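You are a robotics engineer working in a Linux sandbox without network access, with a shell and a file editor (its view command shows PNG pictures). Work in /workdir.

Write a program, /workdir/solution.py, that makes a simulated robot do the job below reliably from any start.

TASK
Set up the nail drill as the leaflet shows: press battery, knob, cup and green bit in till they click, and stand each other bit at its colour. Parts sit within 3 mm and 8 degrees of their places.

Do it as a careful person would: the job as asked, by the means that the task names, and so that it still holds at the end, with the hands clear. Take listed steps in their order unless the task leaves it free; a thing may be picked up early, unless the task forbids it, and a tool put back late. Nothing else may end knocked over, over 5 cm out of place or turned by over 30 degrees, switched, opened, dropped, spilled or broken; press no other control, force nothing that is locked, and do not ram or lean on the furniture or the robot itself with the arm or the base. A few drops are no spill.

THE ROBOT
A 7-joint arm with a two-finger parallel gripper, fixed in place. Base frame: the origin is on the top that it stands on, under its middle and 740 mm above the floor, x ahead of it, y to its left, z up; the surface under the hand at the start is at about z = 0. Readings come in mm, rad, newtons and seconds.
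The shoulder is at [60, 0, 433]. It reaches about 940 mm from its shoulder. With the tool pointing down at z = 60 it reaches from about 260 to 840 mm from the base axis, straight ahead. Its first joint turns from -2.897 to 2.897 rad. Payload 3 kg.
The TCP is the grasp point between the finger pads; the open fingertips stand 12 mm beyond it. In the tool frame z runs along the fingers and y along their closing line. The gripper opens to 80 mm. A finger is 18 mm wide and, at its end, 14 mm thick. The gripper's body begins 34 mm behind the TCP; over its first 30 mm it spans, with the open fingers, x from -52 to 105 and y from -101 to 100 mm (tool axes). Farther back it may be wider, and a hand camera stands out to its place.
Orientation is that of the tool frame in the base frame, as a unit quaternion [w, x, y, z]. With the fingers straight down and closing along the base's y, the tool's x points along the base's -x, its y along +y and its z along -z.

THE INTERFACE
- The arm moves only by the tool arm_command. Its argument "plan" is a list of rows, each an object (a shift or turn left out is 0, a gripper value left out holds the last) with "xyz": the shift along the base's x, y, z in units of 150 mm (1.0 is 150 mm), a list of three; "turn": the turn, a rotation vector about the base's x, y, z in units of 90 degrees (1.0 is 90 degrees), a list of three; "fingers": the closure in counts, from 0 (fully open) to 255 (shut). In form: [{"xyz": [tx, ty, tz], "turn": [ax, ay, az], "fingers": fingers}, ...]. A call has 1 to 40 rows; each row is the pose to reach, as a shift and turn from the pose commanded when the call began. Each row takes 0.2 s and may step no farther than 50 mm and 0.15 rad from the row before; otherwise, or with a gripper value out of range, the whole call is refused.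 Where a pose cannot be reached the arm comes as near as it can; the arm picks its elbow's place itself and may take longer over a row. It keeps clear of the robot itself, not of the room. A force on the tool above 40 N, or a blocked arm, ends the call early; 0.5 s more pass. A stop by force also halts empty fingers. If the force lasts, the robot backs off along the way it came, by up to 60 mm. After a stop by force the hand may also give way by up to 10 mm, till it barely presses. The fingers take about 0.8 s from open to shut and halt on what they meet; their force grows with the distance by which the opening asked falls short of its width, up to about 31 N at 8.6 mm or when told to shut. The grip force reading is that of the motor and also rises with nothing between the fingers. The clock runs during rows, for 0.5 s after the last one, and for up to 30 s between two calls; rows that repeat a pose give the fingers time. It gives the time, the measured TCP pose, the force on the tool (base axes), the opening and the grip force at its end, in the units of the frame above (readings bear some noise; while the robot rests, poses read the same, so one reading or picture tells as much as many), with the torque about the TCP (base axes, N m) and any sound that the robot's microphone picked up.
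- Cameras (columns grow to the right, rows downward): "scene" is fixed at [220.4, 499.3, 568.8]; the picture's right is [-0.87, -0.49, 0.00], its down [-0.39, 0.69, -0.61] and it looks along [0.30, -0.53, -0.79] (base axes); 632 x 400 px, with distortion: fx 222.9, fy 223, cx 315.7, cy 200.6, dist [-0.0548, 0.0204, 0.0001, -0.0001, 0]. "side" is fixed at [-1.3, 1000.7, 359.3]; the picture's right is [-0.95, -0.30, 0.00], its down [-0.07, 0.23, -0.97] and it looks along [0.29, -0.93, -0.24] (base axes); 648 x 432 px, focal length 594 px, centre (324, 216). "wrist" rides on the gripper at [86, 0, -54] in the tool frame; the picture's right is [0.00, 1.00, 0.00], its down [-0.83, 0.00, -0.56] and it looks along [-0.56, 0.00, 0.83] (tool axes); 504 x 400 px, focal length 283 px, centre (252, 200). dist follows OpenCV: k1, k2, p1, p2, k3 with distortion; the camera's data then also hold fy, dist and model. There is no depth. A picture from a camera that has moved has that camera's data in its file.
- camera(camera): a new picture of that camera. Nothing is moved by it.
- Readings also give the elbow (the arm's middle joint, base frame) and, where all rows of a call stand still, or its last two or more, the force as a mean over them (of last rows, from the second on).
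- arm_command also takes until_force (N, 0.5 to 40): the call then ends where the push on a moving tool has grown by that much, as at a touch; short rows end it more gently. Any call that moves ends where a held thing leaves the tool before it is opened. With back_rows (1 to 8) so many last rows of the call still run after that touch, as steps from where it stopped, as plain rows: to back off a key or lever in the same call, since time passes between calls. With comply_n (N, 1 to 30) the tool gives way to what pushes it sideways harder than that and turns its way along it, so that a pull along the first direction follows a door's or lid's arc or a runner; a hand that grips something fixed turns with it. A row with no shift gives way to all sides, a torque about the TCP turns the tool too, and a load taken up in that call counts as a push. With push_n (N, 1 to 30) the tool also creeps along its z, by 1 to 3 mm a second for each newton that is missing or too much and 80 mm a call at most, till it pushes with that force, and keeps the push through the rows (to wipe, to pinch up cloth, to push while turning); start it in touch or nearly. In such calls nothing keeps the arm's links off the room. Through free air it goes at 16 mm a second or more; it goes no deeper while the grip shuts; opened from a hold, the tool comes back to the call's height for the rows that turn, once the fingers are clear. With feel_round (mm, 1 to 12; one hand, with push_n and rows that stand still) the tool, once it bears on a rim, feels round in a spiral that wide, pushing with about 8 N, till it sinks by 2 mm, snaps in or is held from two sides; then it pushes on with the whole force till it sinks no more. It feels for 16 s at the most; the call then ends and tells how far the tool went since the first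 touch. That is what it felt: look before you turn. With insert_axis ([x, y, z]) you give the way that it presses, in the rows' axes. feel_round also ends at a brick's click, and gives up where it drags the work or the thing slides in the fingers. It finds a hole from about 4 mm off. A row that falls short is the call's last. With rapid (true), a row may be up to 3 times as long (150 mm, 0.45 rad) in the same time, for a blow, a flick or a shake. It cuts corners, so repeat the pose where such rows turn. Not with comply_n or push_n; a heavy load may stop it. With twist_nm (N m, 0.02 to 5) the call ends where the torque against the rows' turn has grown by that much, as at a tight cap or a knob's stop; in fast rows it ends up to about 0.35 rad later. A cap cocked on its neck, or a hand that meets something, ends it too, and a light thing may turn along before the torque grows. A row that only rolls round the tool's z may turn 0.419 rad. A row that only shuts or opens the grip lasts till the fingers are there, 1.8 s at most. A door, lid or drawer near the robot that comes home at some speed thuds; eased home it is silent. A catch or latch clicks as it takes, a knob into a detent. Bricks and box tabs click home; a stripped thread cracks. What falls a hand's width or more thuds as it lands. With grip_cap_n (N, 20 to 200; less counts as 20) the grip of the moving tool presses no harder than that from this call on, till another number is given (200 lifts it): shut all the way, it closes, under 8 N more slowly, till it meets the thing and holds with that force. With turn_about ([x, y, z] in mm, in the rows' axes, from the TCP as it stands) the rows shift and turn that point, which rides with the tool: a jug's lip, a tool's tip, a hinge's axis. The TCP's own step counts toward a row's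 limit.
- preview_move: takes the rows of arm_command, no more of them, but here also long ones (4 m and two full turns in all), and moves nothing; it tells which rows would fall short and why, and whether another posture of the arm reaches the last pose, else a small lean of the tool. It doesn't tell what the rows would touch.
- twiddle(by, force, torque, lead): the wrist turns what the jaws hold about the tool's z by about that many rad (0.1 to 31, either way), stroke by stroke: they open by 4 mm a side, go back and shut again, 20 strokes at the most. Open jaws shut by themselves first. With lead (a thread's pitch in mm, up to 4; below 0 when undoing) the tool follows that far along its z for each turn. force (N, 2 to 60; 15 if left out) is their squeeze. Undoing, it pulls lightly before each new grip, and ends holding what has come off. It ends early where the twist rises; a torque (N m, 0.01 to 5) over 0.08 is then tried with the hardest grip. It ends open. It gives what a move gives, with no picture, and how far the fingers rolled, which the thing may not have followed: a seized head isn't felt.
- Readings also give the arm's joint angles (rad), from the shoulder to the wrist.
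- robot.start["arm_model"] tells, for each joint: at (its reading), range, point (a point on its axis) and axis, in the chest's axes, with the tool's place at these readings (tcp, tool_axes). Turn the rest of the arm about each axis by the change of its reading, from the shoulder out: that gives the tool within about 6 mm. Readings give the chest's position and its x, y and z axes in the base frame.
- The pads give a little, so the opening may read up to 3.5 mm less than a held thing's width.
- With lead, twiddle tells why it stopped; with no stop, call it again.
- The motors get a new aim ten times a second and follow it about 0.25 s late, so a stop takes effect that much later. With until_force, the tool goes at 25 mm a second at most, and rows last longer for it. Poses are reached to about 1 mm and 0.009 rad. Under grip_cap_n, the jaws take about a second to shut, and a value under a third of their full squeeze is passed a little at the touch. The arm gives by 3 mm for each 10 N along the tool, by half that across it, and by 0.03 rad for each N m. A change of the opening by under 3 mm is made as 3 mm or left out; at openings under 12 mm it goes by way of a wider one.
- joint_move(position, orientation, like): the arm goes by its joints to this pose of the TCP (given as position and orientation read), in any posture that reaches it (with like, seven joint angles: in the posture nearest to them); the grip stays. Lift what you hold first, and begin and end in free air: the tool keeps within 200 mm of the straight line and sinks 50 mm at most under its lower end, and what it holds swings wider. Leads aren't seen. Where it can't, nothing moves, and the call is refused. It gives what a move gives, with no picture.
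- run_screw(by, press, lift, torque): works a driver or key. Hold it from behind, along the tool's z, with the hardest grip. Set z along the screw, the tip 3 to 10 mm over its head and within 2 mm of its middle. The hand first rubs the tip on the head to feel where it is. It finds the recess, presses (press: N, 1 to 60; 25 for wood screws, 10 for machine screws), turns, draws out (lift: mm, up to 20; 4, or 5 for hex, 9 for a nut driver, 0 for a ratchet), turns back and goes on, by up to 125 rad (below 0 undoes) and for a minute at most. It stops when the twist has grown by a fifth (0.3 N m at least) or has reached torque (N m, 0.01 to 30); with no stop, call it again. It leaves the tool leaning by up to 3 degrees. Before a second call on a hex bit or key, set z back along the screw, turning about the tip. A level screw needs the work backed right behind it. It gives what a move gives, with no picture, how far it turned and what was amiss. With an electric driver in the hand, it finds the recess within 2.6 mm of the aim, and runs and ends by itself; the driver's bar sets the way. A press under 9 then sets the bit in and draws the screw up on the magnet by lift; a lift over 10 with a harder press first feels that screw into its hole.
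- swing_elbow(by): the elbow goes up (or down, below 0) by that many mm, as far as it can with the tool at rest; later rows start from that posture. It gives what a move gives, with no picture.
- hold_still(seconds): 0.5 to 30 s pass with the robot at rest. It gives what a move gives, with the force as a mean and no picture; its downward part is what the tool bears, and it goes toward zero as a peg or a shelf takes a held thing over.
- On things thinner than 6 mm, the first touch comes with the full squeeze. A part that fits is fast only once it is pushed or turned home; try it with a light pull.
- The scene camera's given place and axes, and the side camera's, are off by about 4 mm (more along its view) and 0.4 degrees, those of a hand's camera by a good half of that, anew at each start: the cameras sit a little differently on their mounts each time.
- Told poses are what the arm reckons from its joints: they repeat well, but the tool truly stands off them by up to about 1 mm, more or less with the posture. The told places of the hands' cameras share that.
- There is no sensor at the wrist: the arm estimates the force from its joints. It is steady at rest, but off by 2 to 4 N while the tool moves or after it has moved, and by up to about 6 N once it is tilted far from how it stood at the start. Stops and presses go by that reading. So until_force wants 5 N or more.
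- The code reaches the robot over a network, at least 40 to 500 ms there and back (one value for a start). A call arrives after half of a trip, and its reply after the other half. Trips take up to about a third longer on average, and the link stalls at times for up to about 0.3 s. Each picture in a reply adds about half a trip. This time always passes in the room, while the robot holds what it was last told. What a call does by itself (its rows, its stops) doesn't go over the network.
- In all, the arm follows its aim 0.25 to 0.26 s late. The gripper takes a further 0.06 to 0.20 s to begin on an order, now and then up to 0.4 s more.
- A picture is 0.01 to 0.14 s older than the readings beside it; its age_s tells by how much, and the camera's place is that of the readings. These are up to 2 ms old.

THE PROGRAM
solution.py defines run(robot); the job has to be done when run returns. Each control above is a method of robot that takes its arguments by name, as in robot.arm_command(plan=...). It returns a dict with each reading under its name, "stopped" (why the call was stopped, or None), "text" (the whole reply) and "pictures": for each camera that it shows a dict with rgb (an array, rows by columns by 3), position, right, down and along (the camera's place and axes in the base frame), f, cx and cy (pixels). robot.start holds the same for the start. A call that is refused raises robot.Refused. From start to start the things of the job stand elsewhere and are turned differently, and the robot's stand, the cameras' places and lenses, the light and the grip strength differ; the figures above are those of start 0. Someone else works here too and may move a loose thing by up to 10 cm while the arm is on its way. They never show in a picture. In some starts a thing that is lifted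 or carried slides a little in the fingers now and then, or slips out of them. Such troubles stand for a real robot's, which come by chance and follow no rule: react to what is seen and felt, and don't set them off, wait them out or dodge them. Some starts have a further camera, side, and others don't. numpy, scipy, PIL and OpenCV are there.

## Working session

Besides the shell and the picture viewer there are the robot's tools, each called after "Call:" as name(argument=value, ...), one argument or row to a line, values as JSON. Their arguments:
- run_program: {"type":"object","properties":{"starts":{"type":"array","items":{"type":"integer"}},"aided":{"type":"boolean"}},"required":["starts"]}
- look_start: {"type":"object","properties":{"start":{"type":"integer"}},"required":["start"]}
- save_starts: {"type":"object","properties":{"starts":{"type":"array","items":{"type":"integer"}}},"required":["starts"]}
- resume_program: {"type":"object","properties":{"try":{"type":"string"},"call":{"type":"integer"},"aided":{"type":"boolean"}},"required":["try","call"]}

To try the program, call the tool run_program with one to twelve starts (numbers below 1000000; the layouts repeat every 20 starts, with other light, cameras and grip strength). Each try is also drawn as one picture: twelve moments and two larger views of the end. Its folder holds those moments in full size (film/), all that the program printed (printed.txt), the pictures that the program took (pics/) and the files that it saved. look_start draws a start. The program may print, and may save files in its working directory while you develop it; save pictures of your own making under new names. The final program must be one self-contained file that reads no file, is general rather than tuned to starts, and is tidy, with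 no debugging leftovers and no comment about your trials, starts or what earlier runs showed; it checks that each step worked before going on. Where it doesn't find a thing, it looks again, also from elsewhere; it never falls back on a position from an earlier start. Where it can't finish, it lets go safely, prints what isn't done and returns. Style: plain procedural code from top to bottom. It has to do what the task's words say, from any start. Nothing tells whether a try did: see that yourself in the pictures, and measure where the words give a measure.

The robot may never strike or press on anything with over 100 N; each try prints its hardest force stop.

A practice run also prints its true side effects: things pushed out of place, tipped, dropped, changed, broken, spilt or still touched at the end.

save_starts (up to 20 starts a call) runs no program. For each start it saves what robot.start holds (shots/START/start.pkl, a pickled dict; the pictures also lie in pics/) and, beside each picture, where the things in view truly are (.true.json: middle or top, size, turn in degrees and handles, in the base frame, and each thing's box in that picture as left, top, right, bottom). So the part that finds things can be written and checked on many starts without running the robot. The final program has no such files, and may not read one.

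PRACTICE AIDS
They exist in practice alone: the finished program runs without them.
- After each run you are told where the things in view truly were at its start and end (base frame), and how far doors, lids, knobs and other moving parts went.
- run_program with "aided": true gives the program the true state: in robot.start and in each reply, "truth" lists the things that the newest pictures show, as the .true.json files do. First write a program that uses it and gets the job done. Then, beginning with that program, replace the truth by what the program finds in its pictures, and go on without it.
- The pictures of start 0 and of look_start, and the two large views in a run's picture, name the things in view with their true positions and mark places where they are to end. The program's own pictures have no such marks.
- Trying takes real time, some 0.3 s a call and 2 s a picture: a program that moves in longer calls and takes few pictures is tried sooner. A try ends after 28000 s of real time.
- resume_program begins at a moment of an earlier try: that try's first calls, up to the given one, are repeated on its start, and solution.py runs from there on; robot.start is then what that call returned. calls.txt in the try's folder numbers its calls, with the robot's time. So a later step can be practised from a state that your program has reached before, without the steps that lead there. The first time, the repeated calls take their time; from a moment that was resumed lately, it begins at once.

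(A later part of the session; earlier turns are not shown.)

```bash
cd /workdir; cat src/f_find.py src/g_look.py
```

```text
# ---------------------------------------------------------------- finding things in pictures

CELL = 4.0
PLAN_X, PLAN_Y = np.arange(-500, 1000, CELL), np.arange(-900, 1000, CELL)


def around(length, width):
    """Points on the outline of a rectangle."""
    points = grid(np.linspace(-1, 1, 5), np.linspace(-1, 1, 7))
    return points[abs(points).max(1) == 1] * (length / 2, width / 2)


# What tells the large things from above: the height of their origin, then (colour, height, places, weight).
BOARD_MARKS = 20, [('wood', 20, around(152, 222), 1), ('wood', 20, around(80, 110), 0.5),
                   ('mat', 0, around(200, 270), 1)]
MARKS = {
    'leaflet': (0, [('mat', 0, grid([-14], np.linspace(-200, 200, 11)), 1), ('mat', 0, grid([0], [-228, 228]), 1.5)]
                + [('white', z, grid([z * 0.577], np.linspace(-200, 200, 9)), 1) for z in (12, 80, 160)]),
    'dock': (40, [('white', 40, around(150, 96), 0.4), ('mat', 0, around(220, 160), 0.3), ('pink', 40, [(56, 22)], 4)]
             + [(colour, 40, [at], 4) for colour, at in RINGS.items()]),
    'first board': BOARD_MARKS,
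    'second board': BOARD_MARKS}


def balance_colours(views):
    """Sets the white balance by the pale green mat."""
    logs = np.log(np.vstack([cv2.blur(view['image'], (5, 5))[::4, ::4].reshape(-1, 3) for view in views]) + 0.004)
    tints = (logs - logs[:, 1:2])[(abs(logs[:, 0] - logs[:, 2]) < 0.25) & (logs[:, 1] > -1.5)]
    green = -tints.sum(1)
    mat = np.median(tints[green > np.percentile(green, 70)], 0)
    for _ in range(8):
        mat = tints[np.linalg.norm(tints - mat, axis=1) < 0.04].mean(0)
    state['balance'] = (np.exp(-mat) * (0.87, 1, 0.93)).astype(np.float32)


def uncovered(view, solids_):
    """A mask of the pixels that show none of these solids."""
    mask = np.ones(view['image'].shape[:2], np.float32)
    for pose, each, _ in solids_:
        corners = apply(pose, each['corners'])
        if (apply(inverse(eye_of(view)), corners)[:, 2] > 10).any():
            cv2.fillConvexPoly(mask, cv2.convexHull(np.clip(project(view, corners), -2e4, 2e4).astype(np.int32)), 0)
    return cv2.erode(mask, np.ones((5, 5)))


def from_above(views, colour, height):
    """A map of a level: from 1 where the views show this colour to -1 where they show another; 0 where unseen."""
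    points = grid(PLAN_X, PLAN_Y, [height]).reshape(len(PLAN_X), -1, 3)
    total, count = 0, 0.01
    for view in views:
        pixels = np.clip(project(view, points), -9, 9999)
        seen = in_picture(view, pixels) * sample(uncovered(view, solids(view, *things)), pixels)
        total, count = total + seen * (2 * sample(picture_likeness(view, colour), pixels) - 1), count + seen
    return (total / count).astype(np.float32)


def mat_edges(views):
    """The edges of as much of the mat as the views show: their outward directions and distances."""
    mat = cv2.erode((from_above(views, 'mat', 0) > 0.6).astype(np.uint8), np.ones((7, 7)))
    _, labels, stats, _ = cv2.connectedComponentsWithStats(mat)
    cells = np.argwhere((mat > 0) & (stats[labels, cv2.CC_STAT_AREA] > 300))
    if len(cells) < 3:
        raise Failed('the mat was not found')
    corners = cv2.convexHull((cells * CELL + (PLAN_X[0], PLAN_Y[0])).astype(np.float32))
    edges = ConvexHull(cv2.approxPolyDP(corners, 12, True)[:, 0]).equations
    return edges[:, :2], -edges[:, 2]


def inside_mat(points):
    """How far points lie within the mat's edges."""
    outward, distances = state['mat']
    return (distances - points[..., :2] @ outward.T).min(-1)


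def walls_round_mat():
    """Walls along the mat's edges, but for those beside the robot."""
    return [block((np.r_[outward * (distance + 505), 0], frame(Z, np.r_[outward, 0])), (1000, 4000, 4000))
            for outward, distance in zip(*state['mat']) if distance - outward @ SHOULDER[:2] > 300]


def merit(rows):
    """How strongly pictures speak for a pose: borne out outline counts for it, the rest against it."""
    return (support(rows) - 0.22).sum()


def balanced_merit(rows):
    """Like merit, but the long sides of an outline count for little more than its ends."""
    return 4 * (support(rows) - 0.22) @ rows[:, 8]


def is_there(rows):
    return len(rows) > 12 and support(rows).mean() > 0.3


def search_large(name, views):
    """The likeliest pose of the leaflet, the dock or a board."""
    height, marks = MARKS[name]
    maps = [cv2.GaussianBlur(cv2.dilate(from_above(views, colour, z), np.ones((3 if len(places) == 1 else 1,) * 2)),
                             (0, 0), 0.7) for colour, z, places, _ in marks]
    cells = grid(PLAN_X, PLAN_Y, [10])
    taken = inside_mat(cells) < 45
    for other in list(MARKS)[:list(MARKS).index(name)]:
        taken |= distance_to(blocks_of(other, things[other])[0], cells) < 45
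    best = -np.inf, None
    for yaw in np.arange(0, 2 * np.pi, 0.06):
        score = -1000 * taken.reshape(maps[0].shape).astype(np.float32)
        for level, (_, _, places, weight) in zip(maps, marks):
            for shift in np.rint(np.asarray(places) @ turn(Z * yaw)[:2, :2].T / CELL).astype(int):
                score += weight * np.roll(level, -shift, (0, 1))
        if score.max() > best[0]:
            i, j = np.unravel_index(score.argmax(), score.shape)
            best = score.max(), upright(PLAN_X[i], PLAN_Y[j], height, yaw)
    return fit(name, best[1], views, (10, 10, 0.3, 0.01, 0.01, 4), (10, 8, 6, 4, 2, 2))[0]


def spots(name, views, count):
    """Places where the views agree on a patch of the part's colour and size."""
    main = SHAPES[name][0]
    responses, points = [], []
    for view in views:
        others = solids(view, name)
        alike = [solid for solid in others if solid[1]['colour'] == main['colour'] and solid[1] is not PLATE]
        alike += [(things['leaflet'], SHAPES['leaflet'][0], 0)] * ('leaflet' in things) + others[:2 * len(FINGER)]
        like = picture_likeness(view, main['colour']) * uncovered(view, alike)
        size = view['focal'] * np.sort(np.ptp(main['corners'], axis=0))[1] / eye_of(view)[0][2]
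        response = cv2.GaussianBlur(like, (0, 0), 0.3 * size) - cv2.GaussianBlur(like, (0, 0), size)
        responses.append(response)
        peaks = np.argwhere((response == cv2.dilate(response, np.ones((int(size) | 1,) * 2))) & (response > 0.08))
        for peak in peaks[np.argsort(-response[tuple(peaks.T)])[:25]]:
            eye, ray = eye_of(view)[0], rays(view, peak[::-1])
            if ray[2] < -0.3:
                points.append(eye + np.outer((np.arange(4, 90, 3.0) - eye[2]) / ray[2], ray))
    if not points:
        return []
    points = np.vstack(points)
    points = points[inside_mat(points) > -30]
    total, seen_by = np.zeros(len(points)), np.zeros(len(points))
    for view, response in zip(views, responses if len(points) else []):
        pixels = np.clip(project(view, points), -9, 9999)
        seen = in_picture(view, pixels) & ~hidden(view, points, solids(view, name))
        total, seen_by = total + seen * sample(response, pixels[None])[0], seen_by + seen
    scores = total / (seen_by + 0.7) - 0.0005 * abs(points[:, 2] - 35)
    found = []
    while len(found) < count and len(points) and scores.max() > 0.04:
        found.append(points[scores.argmax()])
        scores[np.linalg.norm((points - found[-1]) * (1, 1, 0.4), axis=1) < main['radius'] * 1.2] = 0
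    return found


def attitudes(name):
    """The ways that a part may stand or lie."""
    headings = heading(np.arange(12) * np.pi / 6)
    if name == 'battery':
        return [frame(z, x) for level in headings[:6] for z, x in ((Z, level), (level, Z), (level, np.cross(Z, level)))]
    leaning = [frame(level + Z * rise) for rise in (-0.5, 1) for level in headings[::2]]
    return [np.eye(3), frame(-Z)] + [frame(level) for level in headings] + leaning


def ground_under(points):
    """The height of the mat, the board or the dock that lies under each point."""
    ground = 0
    for name in ('dock', *BOARDS):
        if name in things:
            over = (abs(apply(inverse(things[name]), points)[..., :2]) < size_of(name)[:2] / 2).all(-1)
            ground = np.maximum(ground, things[name][0][2] * over)
    return ground


def floating(name, pose):
    """How far a part in this pose would float over what bears it: in a board's hole if it can, and out of it.

    An upright part goes all the way into a hole, one that leans may stick at any depth.
    """
    corners = apply(pose, corners_of(name))
    ground = ground_under(corners)
    lowest = (corners[:, 2] - ground).argmin()
    height, lean = corners[lowest, 2] - ground[lowest], angle_between(pose[1][:, 2], Z)
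    sunk = PARTS[name]['sunk'] * (lean < 50 and 0 < ground[lowest] < 30)
    return np.array([height + (sunk if lean < 10 else np.clip(-height, 0, sunk)), height])


def search_part(name, views, count=9, guesses=()):
    """The poses of a part that the views speak for, the likeliest first, each with its merit."""
    def worth(found):
        return merit(found[1]) / (1 + (abs(floating(name, found[0])).min() / (0.03 * distance)) ** 2)

    main, candidates = SHAPES[name][0], []
    groups = [[(spot - rotation @ main['middle'], rotation) for rotation in attitudes(name)]
              for spot in spots(name, views, count)]
    groups = [[shifted(pose, -Z * floating(name, pose)[0]) for pose in group] for group in groups]
    for group in [[guess] for guess in guesses] + groups:
        spot = apply(group[0], main['middle'])
        near = [view for view in views if in_picture(view, project(view, spot))]
        if not near:
            continue
        distance = np.mean([np.linalg.norm(eye_of(view)[0] - spot) for view in near])
        coarse = np.clip((1600 + 60 * main['radius']) / distance, 5, 18)
        tried = [fit(name, pose, near, (8, 8, 3, 10, 10, 15), (coarse, 0.6 * coarse)) for pose in group]
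        poses = [pose for pose, _ in sorted(tried, key=worth)[-6:]]
        best = max((fit(name, pose, near, (5, 5, 5, 15, 15, 15), (6, 4, 2, 2)) for pose in poses), key=worth)
        for slide in (-0.5, 0.5):
            pose = compose(best[0], upright(0, 0, slide * main['radius']))
            best = max(best, fit(name, pose, near, (5, 5, 5, 15, 15, 15), (coarse, 6, 4, 2, 2)), key=worth)
        upended = compose(best[0], (2 * main['middle'], turn(X * np.pi)))
        best = max(best, fit(name, upended, near, (2, 2, 2, 3, 3, 3), (3, 2, 2)), key=worth)
        if is_there(best[1]) and abs(floating(name, best[0])).min() < 0.04 * distance:
            candidates.append((worth(best) * support(best[1]).mean(), best[0]))
            if candidates[-1][0] > 30 and len(group) > 1:
                break
    return sorted(candidates, key=lambda each: -each[0])


# ---------------------------------------------------------------- looking about

def camera_pose(eye, along, down):
    """The tool's pose that has its camera at a place, looking one way."""
    return compose((eye, frame(along, np.cross(down, along))), inverse(CAMERA))


def overview(azimuth, radius=215, height=490, lean=0.33):
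    """A picture from high above the mat, in a list that is empty if the arm cannot get there."""
    outward = heading(np.radians(azimuth))
    eye = SHOULDER * (1, 1, 0) + radius * outward + height * Z
    found = easy_postures(camera_pose(eye, lean * outward - Z, outward))
    return [snapshot()] if len(found) and travel(found[strain(found).argmin()]) else []


def first_survey():
    """Pictures of the whole mat. They also tell the colours' balance and where walls may be."""
    views = [view for azimuth in state['azimuths'] for view in overview(azimuth)]
    if not views:
        raise Failed('the arm could not rise to look about')
    balance_colours(views)
    for farther in ((-55, -90, -125), (85, 120)):
        for azimuth in farther:
            state['mat'] = mat_edges(views)
            if inside_mat(SHOULDER + 430 * heading(np.radians(azimuth))) < 0:
                break
            views += overview(azimuth)
            state['azimuths'].append(azimuth)
    state['mat'] = mat_edges(views)
    state['walls'] = walls_round_mat()
    return views


def survey():
    """Pictures of the whole mat, from other places each time."""
    if not state['walls']:
        return first_survey()
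    views = []
    for azimuth in sorted(state['azimuths']):
        views += overview(*dice.uniform((azimuth - 12, 190, 440, 0.1), (azimuth + 12, 290, 500, 0.35)))
    return views


def views_of(point, distance, count, *but, face=Z):
    """Pictures of a place from different sides, past all but these things, and not edge-on to a face."""
    views, blocks, screens = [], obstacles() + [LOW_AIR], obstacles(*but)
    for _ in range(count):
        choices = []
        for _ in range(250):
            sides, farther = heading(dice.uniform(0, 2 * np.pi, 2)), dice.uniform() ** 2
            along = unit(sides[0] * dice.uniform(0.2, 1) - Z)
            eye = point - along * distance * (1 + farther)
            found = easy_postures(camera_pose(eye, along, sides[1]))
            if len(found) and clearance(np.linspace(point - 25 * along, eye, 20)[None], 6, screens)[0] > 0:
                alike = sum(max(0, 1 - angle_between(along, eye_of(view)[1][:, 2]) / 50) for view in views)
                costs = strain(found) + 0.1 * ((found - joints()) ** 2).sum(1) + 6 * alike + 4 * farther
                costs += 25 * max(0.45 - abs(along @ face), 0)
                choices.append((costs.min(), found[costs.argmin()]))
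        for _, posture in sorted(choices, key=lambda each: each[0]):
            if spare_room(posture[None], blocks)[0] > 20 and travel(posture):
                views.append(snapshot())
                break
    if not views:
        raise Failed('the camera could not get near')
    return views


def is_gone(name, views):
    """Whether views show that a thing is no longer where it was."""
    rows = fit(name, things[name], views, (3, 3, 1.5, 2, 2, 2), (10, 6, 3, 2))[1]
    return len(rows) > (25 if name in PARTS else 45) and support(rows).mean() < 0.15


def lose(name):
    """Forgets where a thing is, so that it will be looked for again."""
    things.pop(name)
    state['seated'] = [each for each in state['seated'] if each != name]
    state['lost'] = True
    raise Failed(f'the {name} is not where it was')


def look():
    """A picture that has to agree with what is known of the things in it."""
    view = snapshot()
    for name in things:
        below = unit(middle_of(name, things[name]) - eye_of(view)[0])[2] < -0.2
        if below and name not in state['seated'] and state['alarms'].count(name) < 3 and is_gone(name, [view]):
            state['alarms'].append(name)
            lose(name)
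    return view


def refine(name, views):
    """Improves the pose of a thing from views near by."""
    leeway, pivot = (2, 2, 1, 2, 2, 2), None
    if name in MARKS:
        leeway = 0.7, 0.7, 0.4, 0.01, 0.01, 0.5
    elif name in state['seated']:
        leeway, pivot = (0.4, 0.4, 0.5, 1.5, 1.5, 1), np.zeros(3)
    elif name in ('battery', 'knob') and things[name][1][2, 2] > 0.995:
        leeway = 2, 2, 1, 0.2, 0.2, 2
    pose, rows = fit(name, things[name], views, leeway, pivot=pivot)
    if len(rows) < 12 or support(rows).mean() < 0.2:
        lose(name)
    return pose


def settled(name, pose, views):
    """A part's pose made to agree with how such a part stands or lies."""
    def grounded(rotation):
        turned = apply(pose, middle) - rotation @ middle, rotation
        return shifted(turned, -Z * min(floating(name, turned), key=abs))

    middle = SHAPES[name][0]['middle']
    if abs(floating(name, pose)).min() > 4:
        return pose
    if pose[1][2, 2] > 0.985:
        lean = 2 if name in RINGS else 0.3
        return fit(name, grounded(frame(Z, pose[1][:, 0])), views, (2, 2, 0.2, lean, lean, 3))[0]
    pose = fit(name, grounded(pose[1]), views, (2, 2, 0.3, 3, 3, 3))[0]
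    on_side = lying(name, unit(pose[1][:, 2] * (1, 1, 0)))
    return grounded(on_side if name != 'battery' and angle_between(on_side[:, 2], pose[1][:, 2]) < 4 else pose[1])


def inspect(name, guess):
    """Looks closely at where a part seems to be; true if it is found there or near by."""
    for _ in range(2):
        things[name] = guess
        face = guess[1][:, 1] if name == 'battery' else Z
        views = views_of(middle_of(name, guess), 130 + 0.6 * size_of(name)[2], 2, name, face=face)
        found = search_part(name, views, 2, [guess])
        if found and found[0][0] > 18:
            things[name] = settled(name, found[0][1], views)
            if not any(is_gone(name, [view]) for view in views):
                return True
        found = search_part(name, views[-1:], 2)
        if not found or found[0][0] < 12:
            break
        guess = found[0][1]
    del things[name]
    return False


def track_down(name, guesses, views):
    """Looks closely at a part's likely places; then, as glare may spoil some views, at what single views suggest."""
    for guess in guesses[:3]:
        if inspect(name, guess):
            return
    found = sorted((each for view in views for each in search_part(name, [view], 4)), key=lambda each: -each[0])
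    fresh = [pose for _, pose in found
             if all(np.linalg.norm(middle_of(name, pose) - middle_of(name, guess)) > 30 for guess in guesses[:3])]
    for guess in fresh[:2]:
        if inspect(name, guess):
            return


def offset_from_seat(name, views):
    """How far the views show a part to stand over its seat; None if they don't show it there."""
    seat = seat_of(name)
    tried = [fit(name, shifted(seat, Z * rise), views, (0.6, 0.6, 4, 2, 2, 2), (9, 6, 4, 2, 2), pivot=np.zeros(3))
             for rise in (0, 5, 10)]
    pose, rows = max(tried, key=lambda each: merit(each[1]))
    if len(rows) > 12 and support(rows).mean() > 0.2 and angle_between(pose[1][:, 2], seat[1][:, 2]) < 8:
        if np.linalg.norm((pose[0] - seat[0])[:2]) < 2.5:
            return pose[0][2] - seat[0][2]
    return None


def inspect_seat(name):
    """Looks closely at a part's seat; true if the part is in it, if only part of the way."""
    if base_of(name) not in things:
        return False
    offset = offset_from_seat(name, views_of(middle_of(name, seat_of(name)), 150, 2, name, base_of(name)))
    if offset is not None:
        things[name] = shifted(seat_of(name), Z * offset)
    return offset is not None


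def move_with_dock():
    for name in PARTS:
        if name in state['seated'] and base_of(name) in things:
            things[name] = seat_of(name)


def measure_dock():
    """Measures the dock and what sits on it from near by. The first time, this also tells how the camera sits."""
    first = state['home'] is None
    views = views_of(things['dock'][0], 190, 6 if first else 2, 'dock', *state['seated'])
    if first:
        calibrate(views)
    things['dock'] = refine('dock', views)
    if any(is_gone('dock', [view]) for view in views):
        lose('dock')
    if first:
        state['home'] = things['dock'][0]
    move_with_dock()
    for name in state['seated']:
        if is_gone(name, views):
            lose(name)


def take_stock():
    """Finds all things whose places are not known, or no longer right."""
    state['doubted'] = [name for name in state['brought'] if name not in things and name != state['held']]
    views = survey()
    gone = [name for name in things if is_gone(name, views)]
    for name in set(gone) - set(state['seated']):
        del things[name]
    moved = [name for name in MARKS if name not in things]
    for name in moved:
        things[name] = search_large(name, views)
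    move_with_dock()
    guesses = {}
    for name in ('handpiece', 'cup', 'battery', 'knob', 'green', 'red', 'blue', 'yellow', 'black'):
        if name not in things and name != state['held']:
            guesses[name] = [pose for _, pose in search_part(name, views)]
            things.update({name: pose for pose in guesses[name][:1]})
    try:
        if 'dock' in moved or set(gone) & set(state['seated']):
            measure_dock()
        for name in set(moved) - {'dock'}:
            things[name] = fit(name, things[name], views, (5, 5, 0.2, 0.01, 0.01, 2))[0]
        for name in list(guesses):
            things.pop(name, None)
            if not (name in state['doubted'] and inspect_seat(name)):
                track_down(name, guesses[name], views)
            del guesses[name]
    finally:
        for name in guesses:
            things.pop(name, None)
    state['lost'], state['doubted'] = False, []
```

```bash
cd /workdir; cat src/h_plan.py
```

```text
# ---------------------------------------------------------------- choosing grasps

PAD = 4 * Z
STAND_OFF = 60
HOVER = 22
AWKWARD = 12


def is_end_on(hold):
    """Whether the camera looks along a part in this hold, so that its head hides its tip."""
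    return angle_between(hold[1][:, 2], CAMERA[0] - hold[0]) < 16


def square_holds(name):
    """Ways to hold a part between the pads (its pose in the tool's frame), each with what speaks against it."""
    found = []
    for slant in np.arange(-150, 151, 7.5):
        axis = turn(Y * np.radians(slant)) @ -Z
        for roll in (0, np.pi / 2) if name == 'battery' else (0,):
            hold = PAD - axis * PARTS[name]['grip'], frame(axis, np.cross(Y, axis)) @ turn(Z * roll)
            found.append((abs(slant) / 20 + max(-slant, 0) / 40 + 4 * is_end_on(hold) + roll, hold))
    return found


def rough_holds(name, pose):
    """Ways to hold a part that only serve to move it: also askew in the fingers, or off their middle."""
    found = [(0, hold) for _, hold in square_holds(name)]
    for _ in range(0 if name == 'battery' else 600):
        tilt, (along, aside) = dice.uniform(-1, 1), dice.uniform(-1, 1, 2) * (6, 1.5)
        rotation = turn(Z * dice.uniform(0, 2 * np.pi)) @ frame(-Z) @ turn(Y * tilt)
        hand = apply(pose, Z * (PARTS[name]['grip'] + along)) - rotation @ (PAD + Y * aside), rotation
        hold = compose(inverse(hand), (pose[0], frame(pose[1][:, 2], Z)))
        if abs(hold[1][1, 2]) < 0.72:
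            found.append((0.5 + 6 * hold[1][1, 2] ** 2 + abs(along) / 5 + abs(aside), hold))
    return found


def width_in(name, hold):
    """How wide a part is between the pads, a thin shank aside."""
    corners = corners_of(name)
    return np.ptp(apply(hold, corners[np.hypot(corners[:, 0], corners[:, 1]) > 1.8])[:, 1])


def stances(name, pose, hold, opening, taking):
    """The tool's poses that have a part in this hold, raised a little where the fingers would meet the ground."""
    if name == 'battery':
        rotations = pose[1] @ spin(2, np.array([0, np.pi])) @ hold[1].T
    else:
        rotations = frame(pose[1][:, 2], Z) @ spin(2, np.arange(24) * np.pi / 12) @ hold[1].T
    positions = pose[0] - rotations @ hold[0]
    tips = carried((positions, rotations), finger_points(opening))
    rises = np.maximum(ground_under(tips) + 1.2 - tips[..., 2], 0).max(1)
    in_pad = apply(hold, Z * PARTS[name]['grip']) - PAD - rotations[:, 2] * rises[:, None]
    good = abs(in_pad).max(1) < 6.5 if taking else rises < (5 if pose[1][2, 2] > 0.9 else 20)
    return (positions + np.outer(rises, Z))[good], rotations[good]


def route(poses, blocks):
    """A posture for the first pose from which the arm goes straight on through the others: (cost, posture)."""
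    found = easy_postures(poses[0])
    if not len(found):
        return np.inf, None
    costs = strain(found) + 0.1 * np.maximum(20 - arm_clearance(found, blocks), 0)
    best = np.inf, None
    for _ in range(3):
        if costs.min() > best[0]:
            break
        path = [found[costs.argmin()]]
        for pose in poses[1:]:
            path.append(None if path[-1] is None else follow(path[-1], pose))
        if path[-1] is not None and limit_room(np.array(path)).min() > 0.03:
            spare = arm_clearance(np.array(path), blocks).min()
            if spare > 0:
                cost = strain(np.array(path)).max() + 0.1 * max(20 - spare, 0)
                best = min(best, (cost, path[0]), key=lambda each: each[0])
        costs[abs(found - path[0]).max(1) < 0.4] = np.inf
    return best


def lift_for(name, pose):
    """How far a part has to rise before it is free."""
    return 8 + max(0, -floating(name, pose)[1])


def best_stance(name, pose, hold, rise, taking, limit=np.inf):
    """How the hand best takes a part at a pose, or leaves it there; None if there is no way under the limit's cost.

    The empty hand comes or goes along its fingers. The part goes straight up, or comes straight down, by rise.
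    """
    blocks, best = obstacles(name), None
    way = [(STAND_OFF, 0), (0, 0), (0, rise), (40, rise)] if taking else [(0, rise), (0, 0), (STAND_OFF, 0)]
    steps = np.vstack([(0, 0)] + [np.linspace(a, b, 4) for a, b in zip(way, way[1:])])
    for play, handicap in ((14, 0), (9, 1.5), (6, 3)):
        opening = width_in(name, hold) + play
        if handicap > limit or opening > 78:
            continue
        positions, rotations = stances(name, pose, hold, opening, taking)
        spares = np.full(len(positions), 40.0)
        for back, up in steps:
            free = spares > 0
            if free.any():
                poses = positions[free] - rotations[free, :, 2] * back + Z * up, rotations[free]
                spares[free] = np.minimum(spares[free], hand_clearance(poses, opening, blocks))
        ranked = []
        for stance, spare in zip(zip(positions, rotations), spares):
            fall = 0 if taking else (apply(stance, hold[0]) - pose[0])[2]
            crowding = handicap + 0.4 * max(10 - spare, 0) + 0.6 * max(fall - 5, 0) + state['shyness'] * dice.uniform()
            found = postures(stance) if spare > 0 and crowding < limit else []
            if len(found):
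                ranked.append((crowding + strain(found).min(), crowding, stance))
        for least, crowding, stance in sorted(ranked, key=lambda each: each[0]):
            if least < limit - 0.3:
                cost, posture = route([backed(shifted(stance, Z * up), back) for back, up in way], blocks)
                if cost + crowding < limit:
                    limit = cost + crowding
                    best = dict(cost=limit, stance=stance, posture=posture, opening=opening)
    return best


def plan_pick(name, pose, holds, goals, rise):
    """How best to take a part from a pose so that it can be left at one of some others; None if there is no way."""
    best, limit = None, np.inf
    for cost, hold in sorted(holds, key=lambda each: each[0]):
        if cost > limit - 0.3 or apply(hold, corners_of(name))[:, 2].min() < -29:
            continue
        taking = best_stance(name, pose, hold, lift_for(name, pose), True, limit - cost)
        for goal in goals if taking else []:
            spent = cost + taking['cost']
            leaving = best_stance(name, goal, compose(inverse(taking['stance']), pose), rise, False, limit - spent)
            if leaving:
                limit = spent + leaving['cost']
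                best = dict(taking, cost=limit, goal=goal)
    return best


def plan_to_seat(name, pose):
    return plan_pick(name, pose, square_holds(name), [seat_of(name)], PARTS[name]['depth'] + HOVER)


def plan_ahead(name, pose):
    """The plan to take a part from a pose to its seat, once the parts before it are in theirs."""
    known = dict(things)
    for other in list(PARTS)[:list(PARTS).index(name)]:
        if other not in RINGS:
            things[other] = seat_of(other)
    plan = plan_to_seat(name, pose)
    things.clear()
    things.update(known)
    return plan


def lying(name, level):
    """The rotation that a part comes to rest in on its side, heading this way."""
    corners = corners_of(name) - Z * 0.63 * size_of(name)[2]
    rotations = [frame(level + Z * rise, np.cross(Z, level)) for rise in np.linspace(-0.25, 0.25, 21)]
    return max(rotations, key=lambda rotation: (corners @ rotation[2]).min())


def resting(name, spot, rotation):
    """The pose of a part that rests at a spot."""
    pose = spot - rotation @ SHAPES[name][0]['middle'], rotation
    return shifted(pose, -Z * floating(name, pose)[1])


def free_places(name, count):
    """Poses for a part to rest in on the open mat."""
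    spots_ = SHOULDER * (1, 1, 0) + heading(dice.uniform(-2, 2, 800)) * dice.uniform(330, 600, (800, 1))
    room = np.min([distance_to(each, spots_ + 20 * Z) for each in obstacles(name) if each is not TABLE], 0)
    room = np.minimum(room, inside_mat(spots_))
    for index, spot in enumerate(spots_[np.argsort(-np.minimum(room, 140), kind='stable')[:count]]):
        level = turn(Z * dice.uniform(-1.7, 1.7)) @ unit((SHOULDER - spot) * (1, 1, 0))
        stands = name in ('battery', 'knob') and index % 2 == 0
        yield resting(name, spot, frame(Z, level) if stands else lying(name, level))


def board_places(name):
    """Poses for a bit to lie in on a board, its head towards an edge, where the hand can come at it from low down."""
    for board in BOARDS if name in BITS else ():
        for edge in np.array([(52, 0, 0), (-52, 0, 0), (0, 87, 0), (0, -87, 0)]):
            level = things[board][1] @ turn(Z * dice.uniform(-0.6, 0.6)) @ unit(edge)
            yield resting(name, apply(things[board], edge), lying(name, level))


def good_places(name):
    """Resting places from which a part can be taken to its seat, each with the cost of that, the best first."""
    places = [(plan_ahead(name, pose), pose) for pose in (*board_places(name), *free_places(name, 10))]
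    return sorted([(plan['cost'], pose) for plan, pose in places if plan], key=lambda each: each[0])


def plan_drag(name):
    """How the fingertips best bear on a lying part and draw it towards more room; None if there is no way."""
    blocks, corners = obstacles(name), apply(things[name], corners_of(name))
    width = size_of(name)[1]
    top = apply(things[name], Z * PARTS[name]['grip']) + Z * width / 2
    shifts = np.vstack([0 * Z, 35 * heading(np.arange(24) * np.pi / 12)])
    room = sum(np.min([distance_to(each, top + shifts + Z * up) for each in blocks if each is not TABLE], 0)
               for up in (0, 50))
    for shift in shifts[np.argsort(-room)][:(room > room[0]).sum()]:
        swept = corners + np.linspace(0 * Z, shift, 8)[:, None] + 3 * Z
        spares = clearance(swept, 0, blocks)
        if spares.min() < min(spares[0], 1) - 0.5:
            continue
        leans = heading(dice.uniform(0, 2 * np.pi, 1500)) * dice.uniform(0, 0.9, (1500, 1))
        rotations = turn(leans) @ spin(2, dice.uniform(0, 2 * np.pi, 1500)) @ frame(-Z)
        positions = top - rotations[:, :, 2] * TIP
        offsets = [shift * share - 2 * Z for share in (0, 0.3, 0.6, 1)]
        offsets += [-rotations[:, :, 2] * back for back in (20, STAND_OFF)]
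        spares = np.min([hand_clearance((positions + offset, rotations), width / 2, blocks) for offset in offsets], 0)
        costs = np.linalg.norm(leans, axis=1) + 4 * abs(rotations[:, 2, 1]) - 2 * abs(rotations[:, :, 1] @ unit(shift))
        for index in [index for index in np.argsort(costs) if spares[index] > 0][:30]:
            stance = positions[index], rotations[index]
            end = shifted(stance, shift)
            posture = route([backed(stance, STAND_OFF), stance, end, backed(end, STAND_OFF)], blocks)[1]
            if posture is not None:
                return dict(stance=stance, posture=posture, shift=shift)
    return None


def seat_room(name):
    """In how many of the plainer holds the hand can leave a part in its seat with some ease."""
    rise = PARTS[name]['depth'] + HOVER
    return sum(best_stance(name, seat_of(name), hold, rise, False, AWKWARD) is not None
               for cost, hold in square_holds(name) if cost < 2.7)


def plan_slide(name):
    """How the hand best draws the dock by its battery to more room round a part's seat; None if that is no help.

    The dock goes a short way only, or back to where it stood before someone moved it.
    """
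    dock, others, most = things['dock'], obstacles('dock', *state['seated']), 2 * seat_room(name)
    plan, best = plan_to_seat('battery', seat_of('battery')), None
    for shift in [*(40 * heading(np.arange(12) * np.pi / 6)), (state['home'] - dock[0]) * (1, 1, 0)] if plan else []:
        points = np.vstack([apply(dock, shell((-85, -55, -35), (85, 55, 0), 15)), apply(plan['stance'], BODY_POINTS)])
        spares = clearance(points + np.linspace(0 * Z, shift, 12)[:, None], 0, others)
        things['dock'] = shifted(dock, shift)
        move_with_dock()
        room = seat_room(name) if spares.min() > min(spares[0], 2) - 0.5 else 0
        if room > most:
            most, best = room, dict(plan, shift=shift)
    things['dock'] = dock
    move_with_dock()
    return best
```

```bash
cd /workdir; cat src/i_job.py; cat dev/x_debug.py
```

```text
# ---------------------------------------------------------------- taking and placing

# Where to try next when a part lands beside its way in: along and across the line of sight, in steps.
TRIES = [(0, 0), (1, 0), (-1, 0), (0, 1), (0, -1), (2, 0), (-2, 0), (1, 1), (-1, -1), (1, -1), (-1, 1)]
PATIENCE = 7


def go_to(plan):
    """Takes the arm to the posture that a plan begins with."""
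    if not plan:
        raise Failed('the hand has no room')
    if not travel(plan['posture']):
        state['missed'].append(plan['posture'])
        raise Failed('the arm found no way')


def measure_hold(view, *guesses, trust=1.0):
    """Finds how the held part sits in the fingers: as it was gripped, unless the picture is clearly against that.

    With less trust in the grip, the part may more readily have slid, and also across its length.
    """
    name, hand, grasped = state['held'], tool(), state['grasped']
    pivot = apply(inverse(grasped), PAD)
    pose, rows = fit(name, compose(hand, grasped), [view], (0.3, 0.6, 0.3, 2, 1, 1), axes=hand[1], pivot=pivot)
    best = balanced_merit(rows) + 0.25 * trust * max(balanced_merit(rows), 0), pose, rows
    starts = [(guess, pivot, 1.5) for guess in guesses]
    for slide, swivel in grid([0, -4, 4, -9, 9], [0, -0.2, 0.2, -0.45, 0.45]):
        rotation = turn(Y * swivel) @ grasped[1]
        starts.append(((PAD - rotation @ (pivot + Z * slide), rotation), pivot + Z * slide, 0.25 / trust ** 2))
    for start, point, across in starts if len(rows) > 12 and support(rows).mean() < 0.8 else []:
        axes = hand[1] @ frame(start[1][:, 2], np.cross(Y, start[1][:, 2]))
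        pose, rows = fit(name, compose(hand, start), [view], (across, 1, 2, 3, 4, 3), (9, 6, 4, 2, 2), axes, point)
        score = balanced_merit(rows) - angle_between(pose[1][:, 2], hand[1] @ grasped[1][:, 2])
        if score > best[0] and len(rows) > 12:
            best = score, pose, rows
            state['grasped'] = compose(inverse(hand), pose)
    if len(best[2]) > 12 and support(best[2]).mean() < 0.2:
        raise Failed(f'the {name} is not seen in the fingers')
    state['hold'] = compose(inverse(hand), best[1])


def pick(name, plan):
    """Takes a part and lifts it clear."""
    set_fingers(plan['opening'])
    go_to(plan)
    start, grip, views = state['aim'], Z * PARTS[name]['grip'], []
    rise, lay = lift_for(name, things[name]), is_lying(name)
    try:
        for distance in (28, 6, 0):
            views.append(look())
            pose = refine(name, views)
            grasp = shifted(plan['stance'], (apply(pose, grip) - apply(things[name], grip)) * (1, 1, 0))
            tips = apply(grasp, finger_points(gap()))
            if distance or size_of(name)[1] > 15 or (tips[:, 2] - ground_under(tips)).min() > 2.5:
                feel_to(backed(grasp, distance))
            else:
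                feel_to(shifted(grasp, 2 * Z), 2)
                glide(shifted(grasp, -4 * Z), 0.7, until_force=5)
                glide(shifted(grasp, Z * (tool()[0][2] + 0.7 - grasp[0][2])))
        set_fingers(0)
        position, rotation = compose(inverse(tool()), pose)
        squared = frame(rotation[:, 2] * (1, 0, 1), rotation[:, 0])
        middle = (position + rotation @ grip) * (1, 0, 1)
        if not 0.5 * size_of(name)[1] < gap() < width_in(name, (position, rotation)) + 3:
            lose(name)
    except Failed:
        set_fingers(plan['opening'])
        glide(start, 5, until_force=10)
        raise
    del things[name]
    state['held'], state['origin'] = name, pose
    state['hold'] = state['grasped'] = middle - squared @ grip, squared
    try:
        feel_to(shifted(state['aim'], Z * rise), 3, 12)
    except Failed:
        state['failures'][name] += 2
        state['held'], state['lost'] = None, True
        set_fingers(plan['opening'])
        glide(backed(state['aim'], 40), 5, until_force=10)
        raise Failed(f'the {name} did not come away') from None
    feel_to(backed(state['aim'], 40), 6, 12)
    measure_hold(snapshot(), (middle - rotation @ grip, rotation), state['hold'], trust=0.6 if lay else 1)


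def let_go(opening, rise=0):
    """Eases off, rises by so much, opens the fingers and draws them back."""
    name = state['held']
    glide(shifted(state['aim'], Z * ((tool()[0] - state['aim'][0])[2] + rise)), 2)
    things[name], state['held'] = compose(tool(), state['hold']), None
    set_fingers(opening)
    glide(backed(state['aim'], STAND_OFF), 6, until_force=12)


def over_seat(name, height):
    """The tool's pose that has the held part this high over its seat, turned as little as can be."""
    seat = seat_of(name)
    rotation = state['aim'][1] @ state['hold'][1]
    if name == 'battery':
        rotation = frame(Z, seat[1][:, 0] * (seat[1][:, 0] @ rotation[:, 0]))
    home = compose((seat[0], frame(seat[1][:, 2], rotation[:, 0])), inverse(state['hold']))
    if clearance(apply(home, BODY_POINTS)[None], 0, obstacles())[0] < 0:
        raise Failed(f'the hand has no room to put the {name} in')
    return shifted(home, seat[1][:, 2] * height)


def push_in(name, goal, rim):
    """Pushes the tool down towards a pose till the part is home; false if it is held up this high over it."""
    axis, idle = seat_of(name)[1][:, 2], np.array(state['reading']['force'])
    glide(shifted(goal, -axis), 1.5, until_force=6)
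    for _ in range(PARTS[name]['depth'] + 25):
        push, left = (state['reading']['force'] - idle) @ axis, (tool()[0] - goal[0]) @ axis
        if clicked():
            break
        if left > rim and push > (14 if name == 'battery' else 7):
            return False
        if left < -6 or push > (32 if PARTS[name]['clicks'] else 5 if left < 3 else 10):
            break
        if not glide(shifted(state['aim'], -axis), 1):
            break
    return True


def clicked():
    return 'snap' in state['heard'] or 'click' in state['heard']


def press(name):
    """Presses with the shut fingers on a part that stands in its seat; true if it clicks."""
    seat = seat_of(name)
    hold = Z * (TIP + size_of(name)[2]), frame(-Z)
    plan = best_stance(name, seat, hold, 30, False)
    set_fingers(0)
    go_to(plan)
    state['heard'] = ''
    push_in(name, plan['stance'], 30)
    glide(shifted(plan['stance'], Z * 50), 5)
    return clicked()


def place(name):
    """Brings the held part to its seat, puts it in and lets go of it."""
    base, depth, views = base_of(name), PARTS[name]['depth'], []
    plan = best_stance(name, seat_of(name), state['hold'], depth + HOVER, False)
    go_to(plan)
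    state['brought'].add(name)
    try:
        for height in (10, 4, 3):
            views.append(look())
            things[base] = refine(base, views)
            measure_hold(views[-1])
            feel_to(over_seat(name, depth + height), 3)
        sight = frame(Z, seat_of(name)[0] - eye_of(views[-1])[0])
        state['heard'] = ''
        for along, across in TRIES:
            aside = sight @ (along, across, 0) * PARTS[name]['play']
            feel_to(shifted(over_seat(name, depth + 3), aside), 2)
            if push_in(name, shifted(over_seat(name, 0), aside), depth - 3):
                break
            glide(shifted(state['aim'], Z * 7), 3)
            measure_hold(look(), trust=0.4)
        else:
            raise Failed(f'the {name} did not find its way in')
        if not clicked() and not is_end_on(state['hold']):
            offset = offset_from_seat(name, [snapshot()])
            if offset is None or offset > depth - 5:
                raise Failed(f'the {name} did not go in')
    except Failed:
        if state['held']:
            glide(shifted(state['aim'], Z * (depth + 10)), 3, until_force=15)
        raise
    let_go(plan['opening'])
    finish(name, clicked())


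def finish(name, fast):
    """Makes sure that a part in its seat is all the way home."""
    if PARTS[name]['clicks'] and not fast:
        fast = press(name)
        if not fast:
            print(f'No click was heard from the {name}.')
    things[name], view = seat_of(name), snapshot()
    offset = offset_from_seat(name, [view])
    if (is_gone(name, [view]) or (offset or 0) > 4) if fast else (offset is None or abs(offset) > 2):
        if not inspect_seat(name) or abs(things[name][0] - seat_of(name)[0]).max() > 2.5:
            lose(name)
    things[name] = seat_of(name)
    state['seated'].append(name)


def put_down(places=()):
    """Lays the held part down: in one of these poses, flat on the open mat, where it was taken from, or as it hangs."""
    name = state['held']
    flat = list(free_places(name, 30))
    hanging = [resting(name, pose[0], frame(-Z, pose[0]) @ state['hold'][1]) for pose in flat]
    for pose in (*places, *flat, state['origin'], *hanging):
        plan = best_stance(name, pose, state['hold'], HOVER, False)
        if plan and travel(plan['posture']):
            if glide(shifted(plan['stance'], Z * 6), 4, until_force=6):
                glide(shifted(plan['stance'], -Z * 12), 1, until_force=5)
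            let_go(plan['opening'], abs(tool()[1][2, 1]) * (plan['opening'] - gap()) / 2)
            inspect(name, things[name])
            return
    raise Failed(f'there was no place to put the {name} down')


def drag(name):
    """Draws a lying part out of a tight place, in the groove between the fingertips."""
    plan = plan_drag(name)
    set_fingers(size_of(name)[1] / 2)
    go_to(plan)
    refine(name, [look()])
    arrived = glide(shifted(plan['stance'], Z * 8), until_force=8)
    if arrived and not glide(shifted(plan['stance'], -Z * 7), 0.7, until_force=5):
        glide(shifted(state['aim'], -2.5 * Z), 1)
        glide(shifted(state['aim'], plan['shift']), 2, until_force=15)
    glide(backed(state['aim'], STAND_OFF), 6, until_force=12)
    inspect(name, shifted(things[name], plan['shift'] / 2))


def make_room(name):
    """Draws the dock over the mat, once at most, if it stands so that the hand can hardly get at a part's seat."""
    plan = 'battery' in state['seated'] and not state['slid'] and seat_room(name) < 5 and plan_slide(name)
    if plan:
        set_fingers(plan['opening'])
        go_to(plan)
        look()
        if glide(plan['stance'], 5, until_force=8):
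            set_fingers(0)
            glide(shifted(plan['stance'], plan['shift']), 2.5, until_force=15)
            set_fingers(plan['opening'])
            state['slid'] = True
        glide(backed(state['aim'], STAND_OFF), 6, until_force=12)
        lose('dock')


def is_lying(name, degrees=18):
    return name in things and angle_between(things[name][1][:, 2], Z) > degrees


def prepare(name):
    """Gives the plan to take a part to its seat.

    A lying part is first moved, if that makes it much easier. One that stands on its head is first laid down.
    """
    plan, places = plan_ahead(name, things[name]), []
    for _ in range(5):
        if not is_lying(name) or (plan and plan['cost'] < AWKWARD):
            break
        places, upended = places or good_places(name), is_lying(name, 150)
        better = [pose for cost, pose in places
                  if (not plan or cost < plan['cost'] - 4) and not (upended and pose[1][2, 2] > 0.9)][:5]
        move = better and plan_pick(name, things[name], rough_holds(name, things[name]), better, HOVER)
        if move:
            pick(name, move)
            put_down([move['goal'], *better])
        elif better and not plan and not upended and (is_lying(name, 60) or state['shyness'] > 1):
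            drag(name)
        else:
            break
        if name not in things:
            raise Failed(f'the {name} was lost from sight')
        plan = plan_ahead(name, things[name])
    return plan


def install(name):
    """Gets a part from wherever it is into its place."""
    if state['lost'] or (name not in things and name != state['held']):
        take_stock()
    if base_of(name) not in things or (name not in things and name != state['held']):
        raise Failed(f'the {name} or its place was not found')
    if state['held']:
        measure_hold(snapshot())
        return place(name)
    offset = apply(inverse(seat_of(name)), things[name][0])
    if np.linalg.norm(offset[:2]) < 2.5 and offset[2] < (PARTS[name]['depth'] - 4 if PARTS[name]['clicks'] else 2):
        return finish(name, False)
    if state['failures'][name]:
        make_room(name)
    plan = prepare(name)
    if not plan:
        raise Failed(f'the hand cannot get at the {name}')
    pick(name, plan)
    place(name)


def attempt(step, *arguments):
    """Runs a step; false, with a word on why, if it fails."""
    try:
        step(*arguments)
    except (Failed, state['robot'].Refused) as trouble:
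        print(f'Trouble: {trouble}.')
        return False
    return True


def next_part():
    """The part whose turn it is. Of the loose bits, those that lie flat need the most room on the dock and go first."""
    waiting, failures = [name for name in PARTS if name not in state['seated']], state['failures']
    if waiting[0] not in RINGS:
        return waiting[0]
    return min(waiting, key=lambda name: (name != state['held'], failures[name] >= PATIENCE,
                                          failures[name] - 3 * is_lying(name, 60), is_lying(name)))


def run(robot):
    """Finds all things, then puts the parts in one by one, each with a few attempts."""
    failures = dict.fromkeys(PARTS, 0)
    state.update(
        robot=robot, reading=robot.start, heard='',
        held=None, hold=None,                       # the part in the fingers and its pose in the tool's frame
        mount=upright(0, 0, 0),                     # how the camera sits off its told place
        home=None, slid=False,                      # where the dock first stood, and whether the hand has moved it
        walls=[], azimuths=[50, 15, -20],           # the bounds of the room and the directions to look in
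        lost=True, alarms=[],                       # whether things have to be looked for, and which were missed
        seated=[], brought=set(), doubted=[],       # parts that are in, that were at their seat, that may be in
        missed=[], failures=failures, shyness=0)    # what did not work, and how much to vary the next attempt
    state['aim'] = tool()
    glide(shifted(tool(), Z * (430 - tool()[0][2]) - 40 * unit((tool()[0] - SHOULDER) * (1, 1, 0))), 30)
    for _ in range(4):
        if attempt(take_stock):
            break
    for name in BITS:
        if is_lying(name) and not state['held'] and not state['lost']:
            attempt(prepare, name)
    while len(state['seated']) < len(PARTS):
        if state['lost']:
            attempt(take_stock)
        name = next_part()
        if failures[name] >= PATIENCE:
            break
        state['shyness'] = failures[name]
        if state['held'] and (state['held'] != name or failures[name] in (2, 4) and not state['lost']):
            attempt(put_down)
        if not attempt(install, state['held'] or name):
            failures[name] += 1
        elif len(state['seated']) == len(PARTS):
            attempt(measure_dock)
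    if state['held']:
        attempt(put_down)
    attempt(overview, 15)
    waiting = [name for name in PARTS if name not in state['seated']]
    print('Not done: ' + ', '.join(waiting) if waiting else 'The nail drill is set up.')


# ---- development wrapper (not part of the final program)
import pickle,time,traceback
np.set_printoptions(suppress=True,linewidth=170,precision=1)
LOG=open('log.txt','w'); COUNT=[0]; TRUTH={}
def log(*a): print(f"{state['reading']['time_s']:.0f}s",*a,file=LOG,flush=True)
NAMES={44:'black',46:'yellow',47:'red',48:'blue',49:'green'}
def tname(t):
    n=t['name']
    if 'polishing' in n: return NAMES[int(t['size'][2])]
    if 'knob' not in n and 'drill' not in n and 'handpiece' not in n: return None
    for k in ('battery','knob','cup','handpiece','dock','leaflet','board'):
        if k in n: return k
class Spy:
    def __init__(s,r): s.r=r; s.n=0
    def __getattr__(s,k):
        f=getattr(s.r,k)
        if k in('start','Refused'): return f
        def g(**kw):
            s.n+=1
            try: r=f(**kw)
            except s.r.Refused as e: log('  REFUSED',k,e,np.round(kw.get('like',0),2).tolist(),'from',state['reading']['joint angles']); raise
            if k=='camera':
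                for t in r.get('truth') or []:
                    if tname(t): TRUTH[tname(t)]=t
            elif r['stopped'] or r.get('heard'): log('  ',k,'call',s.n,'stopped:',r['stopped'],'heard:',r.get('heard'),'F',r['force'],'at',r['position'],'gap',r['finger_gap'])
            return r
        return g
_snapshot=snapshot
def snapshot():
    v=_snapshot(); COUNT[0]+=1; v['n']=COUNT[0]
    w=dict(v,image=(v['image']*255+.5).astype(np.uint8),level=None)
    pickle.dump((w,dict(things),{k:x for k,x in state.items() if k not in('robot','reading')},{k:x for k,x in state['reading'].items() if k!='pictures'},dict(TRUTH)),open(f'v{COUNT[0]:03d}.pkl','wb'))
    return v
def err(name,pose):
    t=TRUTH.get(name)
    if not t: return ''
    c=middle_of(name,pose) if name!='dock' else pose[0]-Z*14
    return f"err {c-t['centre']} tilt {angle_between(pose[1][:,2],Z):.0f}:{t['tilt']}"
def hold_text():
    h=state['hold']; n=state['held']
    return f"grip@{apply(h,Z*PARTS[n]['grip'])} tip@{h[0]} slant {np.degrees(np.arctan2(-h[1][0,2],-h[1][2,2])):.1f} side {np.degrees(np.arcsin(h[1][1,2])):.1f} gap {gap()} {err(n,compose(tool(),h))}"
def wrap(name,after=None):
    f=globals()[name]
    def g(*a,**k):
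        t=time.process_time()
        try: r=f(*a,**k)
        except Exception as e: log(name,a[0] if a and isinstance(a[0],str) else '','RAISED',repr(e),'v',COUNT[0],'call',state['robot'].n); raise
        log(name,a[0] if a and isinstance(a[0],str) else '',f'v{COUNT[0]} c{state["robot"].n} cpu{time.process_time()-t:.0f}',after(r,*a) if after else '')
        return r
    globals()[name]=g
wrap('inspect',lambda r,n,g:(r,err(n,things[n]) if r else g[0]))
wrap('take_stock'); wrap('survey',lambda r:state['azimuths']); wrap('measure_dock',lambda r:f"{state['mount'][0]} {err('dock',things['dock'])}")
wrap('refine',lambda r,n,v:f"{r[0]} {err(n,r)}"); wrap('measure_hold',lambda r,v,*g:hold_text()+(' SLID' if r else ''))
def plan_text(r,n,p=None):
    p=p or things[n]
    if not r or p is not things[n]: return bool(r)
    h=compose(inverse(r['stance']),p)
    return f"cost {r['cost']:.1f} slant {np.degrees(np.arctan2(-h[1][0,2],-h[1][2,2])):.0f} skew {np.degrees(np.arcsin(h[1][1,2])):.0f} at {r['stance'][0]} open {r['opening']:.0f} q {r['posture']} goal {r['goal'][0]}"
wrap('plan_pick',lambda r,n,p,*a:plan_text(r,n,p)); wrap('plan_drag',lambda r,n:r and f"{r['stance'][0]} z {r['stance'][1][:,2]} shift {r['shift']}"); wrap('drag'); wrap('plan_slide',lambda r,n:r and r['shift']); wrap('find_low_way',lambda r,a,b,c:r and track(r)); wrap('prepare')
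wrap('push_in',lambda r,n,g,rim:f"{r} left {(tool()[0]-g[0])} F {state['reading']['force']} {state['heard']}")
wrap('offset_from_seat',lambda r,n,v:f"{r} {err(n,seat_of(n))}"); wrap('pick'); wrap('place'); wrap('put_down'); wrap('press')
_mh=measure_hold
def measure_hold(v,*g,**k):
    a=state['grasped']; before=f"grasped grip@{apply(a,Z*PARTS[state['held']]['grip'])} tip@{a[0]}"
    if g: log('  ',before)
    _mh(v,*g,**k)
    if a is not state['grasped']: log('   SLID from',before)
_note=note
def note(reply,aim):
    d=np.array(reply['position'])-aim[0]
    if not reply['stopped'] and np.linalg.norm(d)>3 and np.linalg.norm(reply['force'])<7: log('   SHORT',d,'call',state['robot'].n,reply['text'][:200].replace('\n',' '))
    return _note(reply,aim)
_run=run
def run(robot):
    try: _run(Spy(robot))
    except Exception: traceback.print_exc(file=LOG); print('CRASH',traceback.format_exc()[-600:])
    print('cpu',round(time.process_time()),'pictures',COUNT[0]); LOG.close()
```

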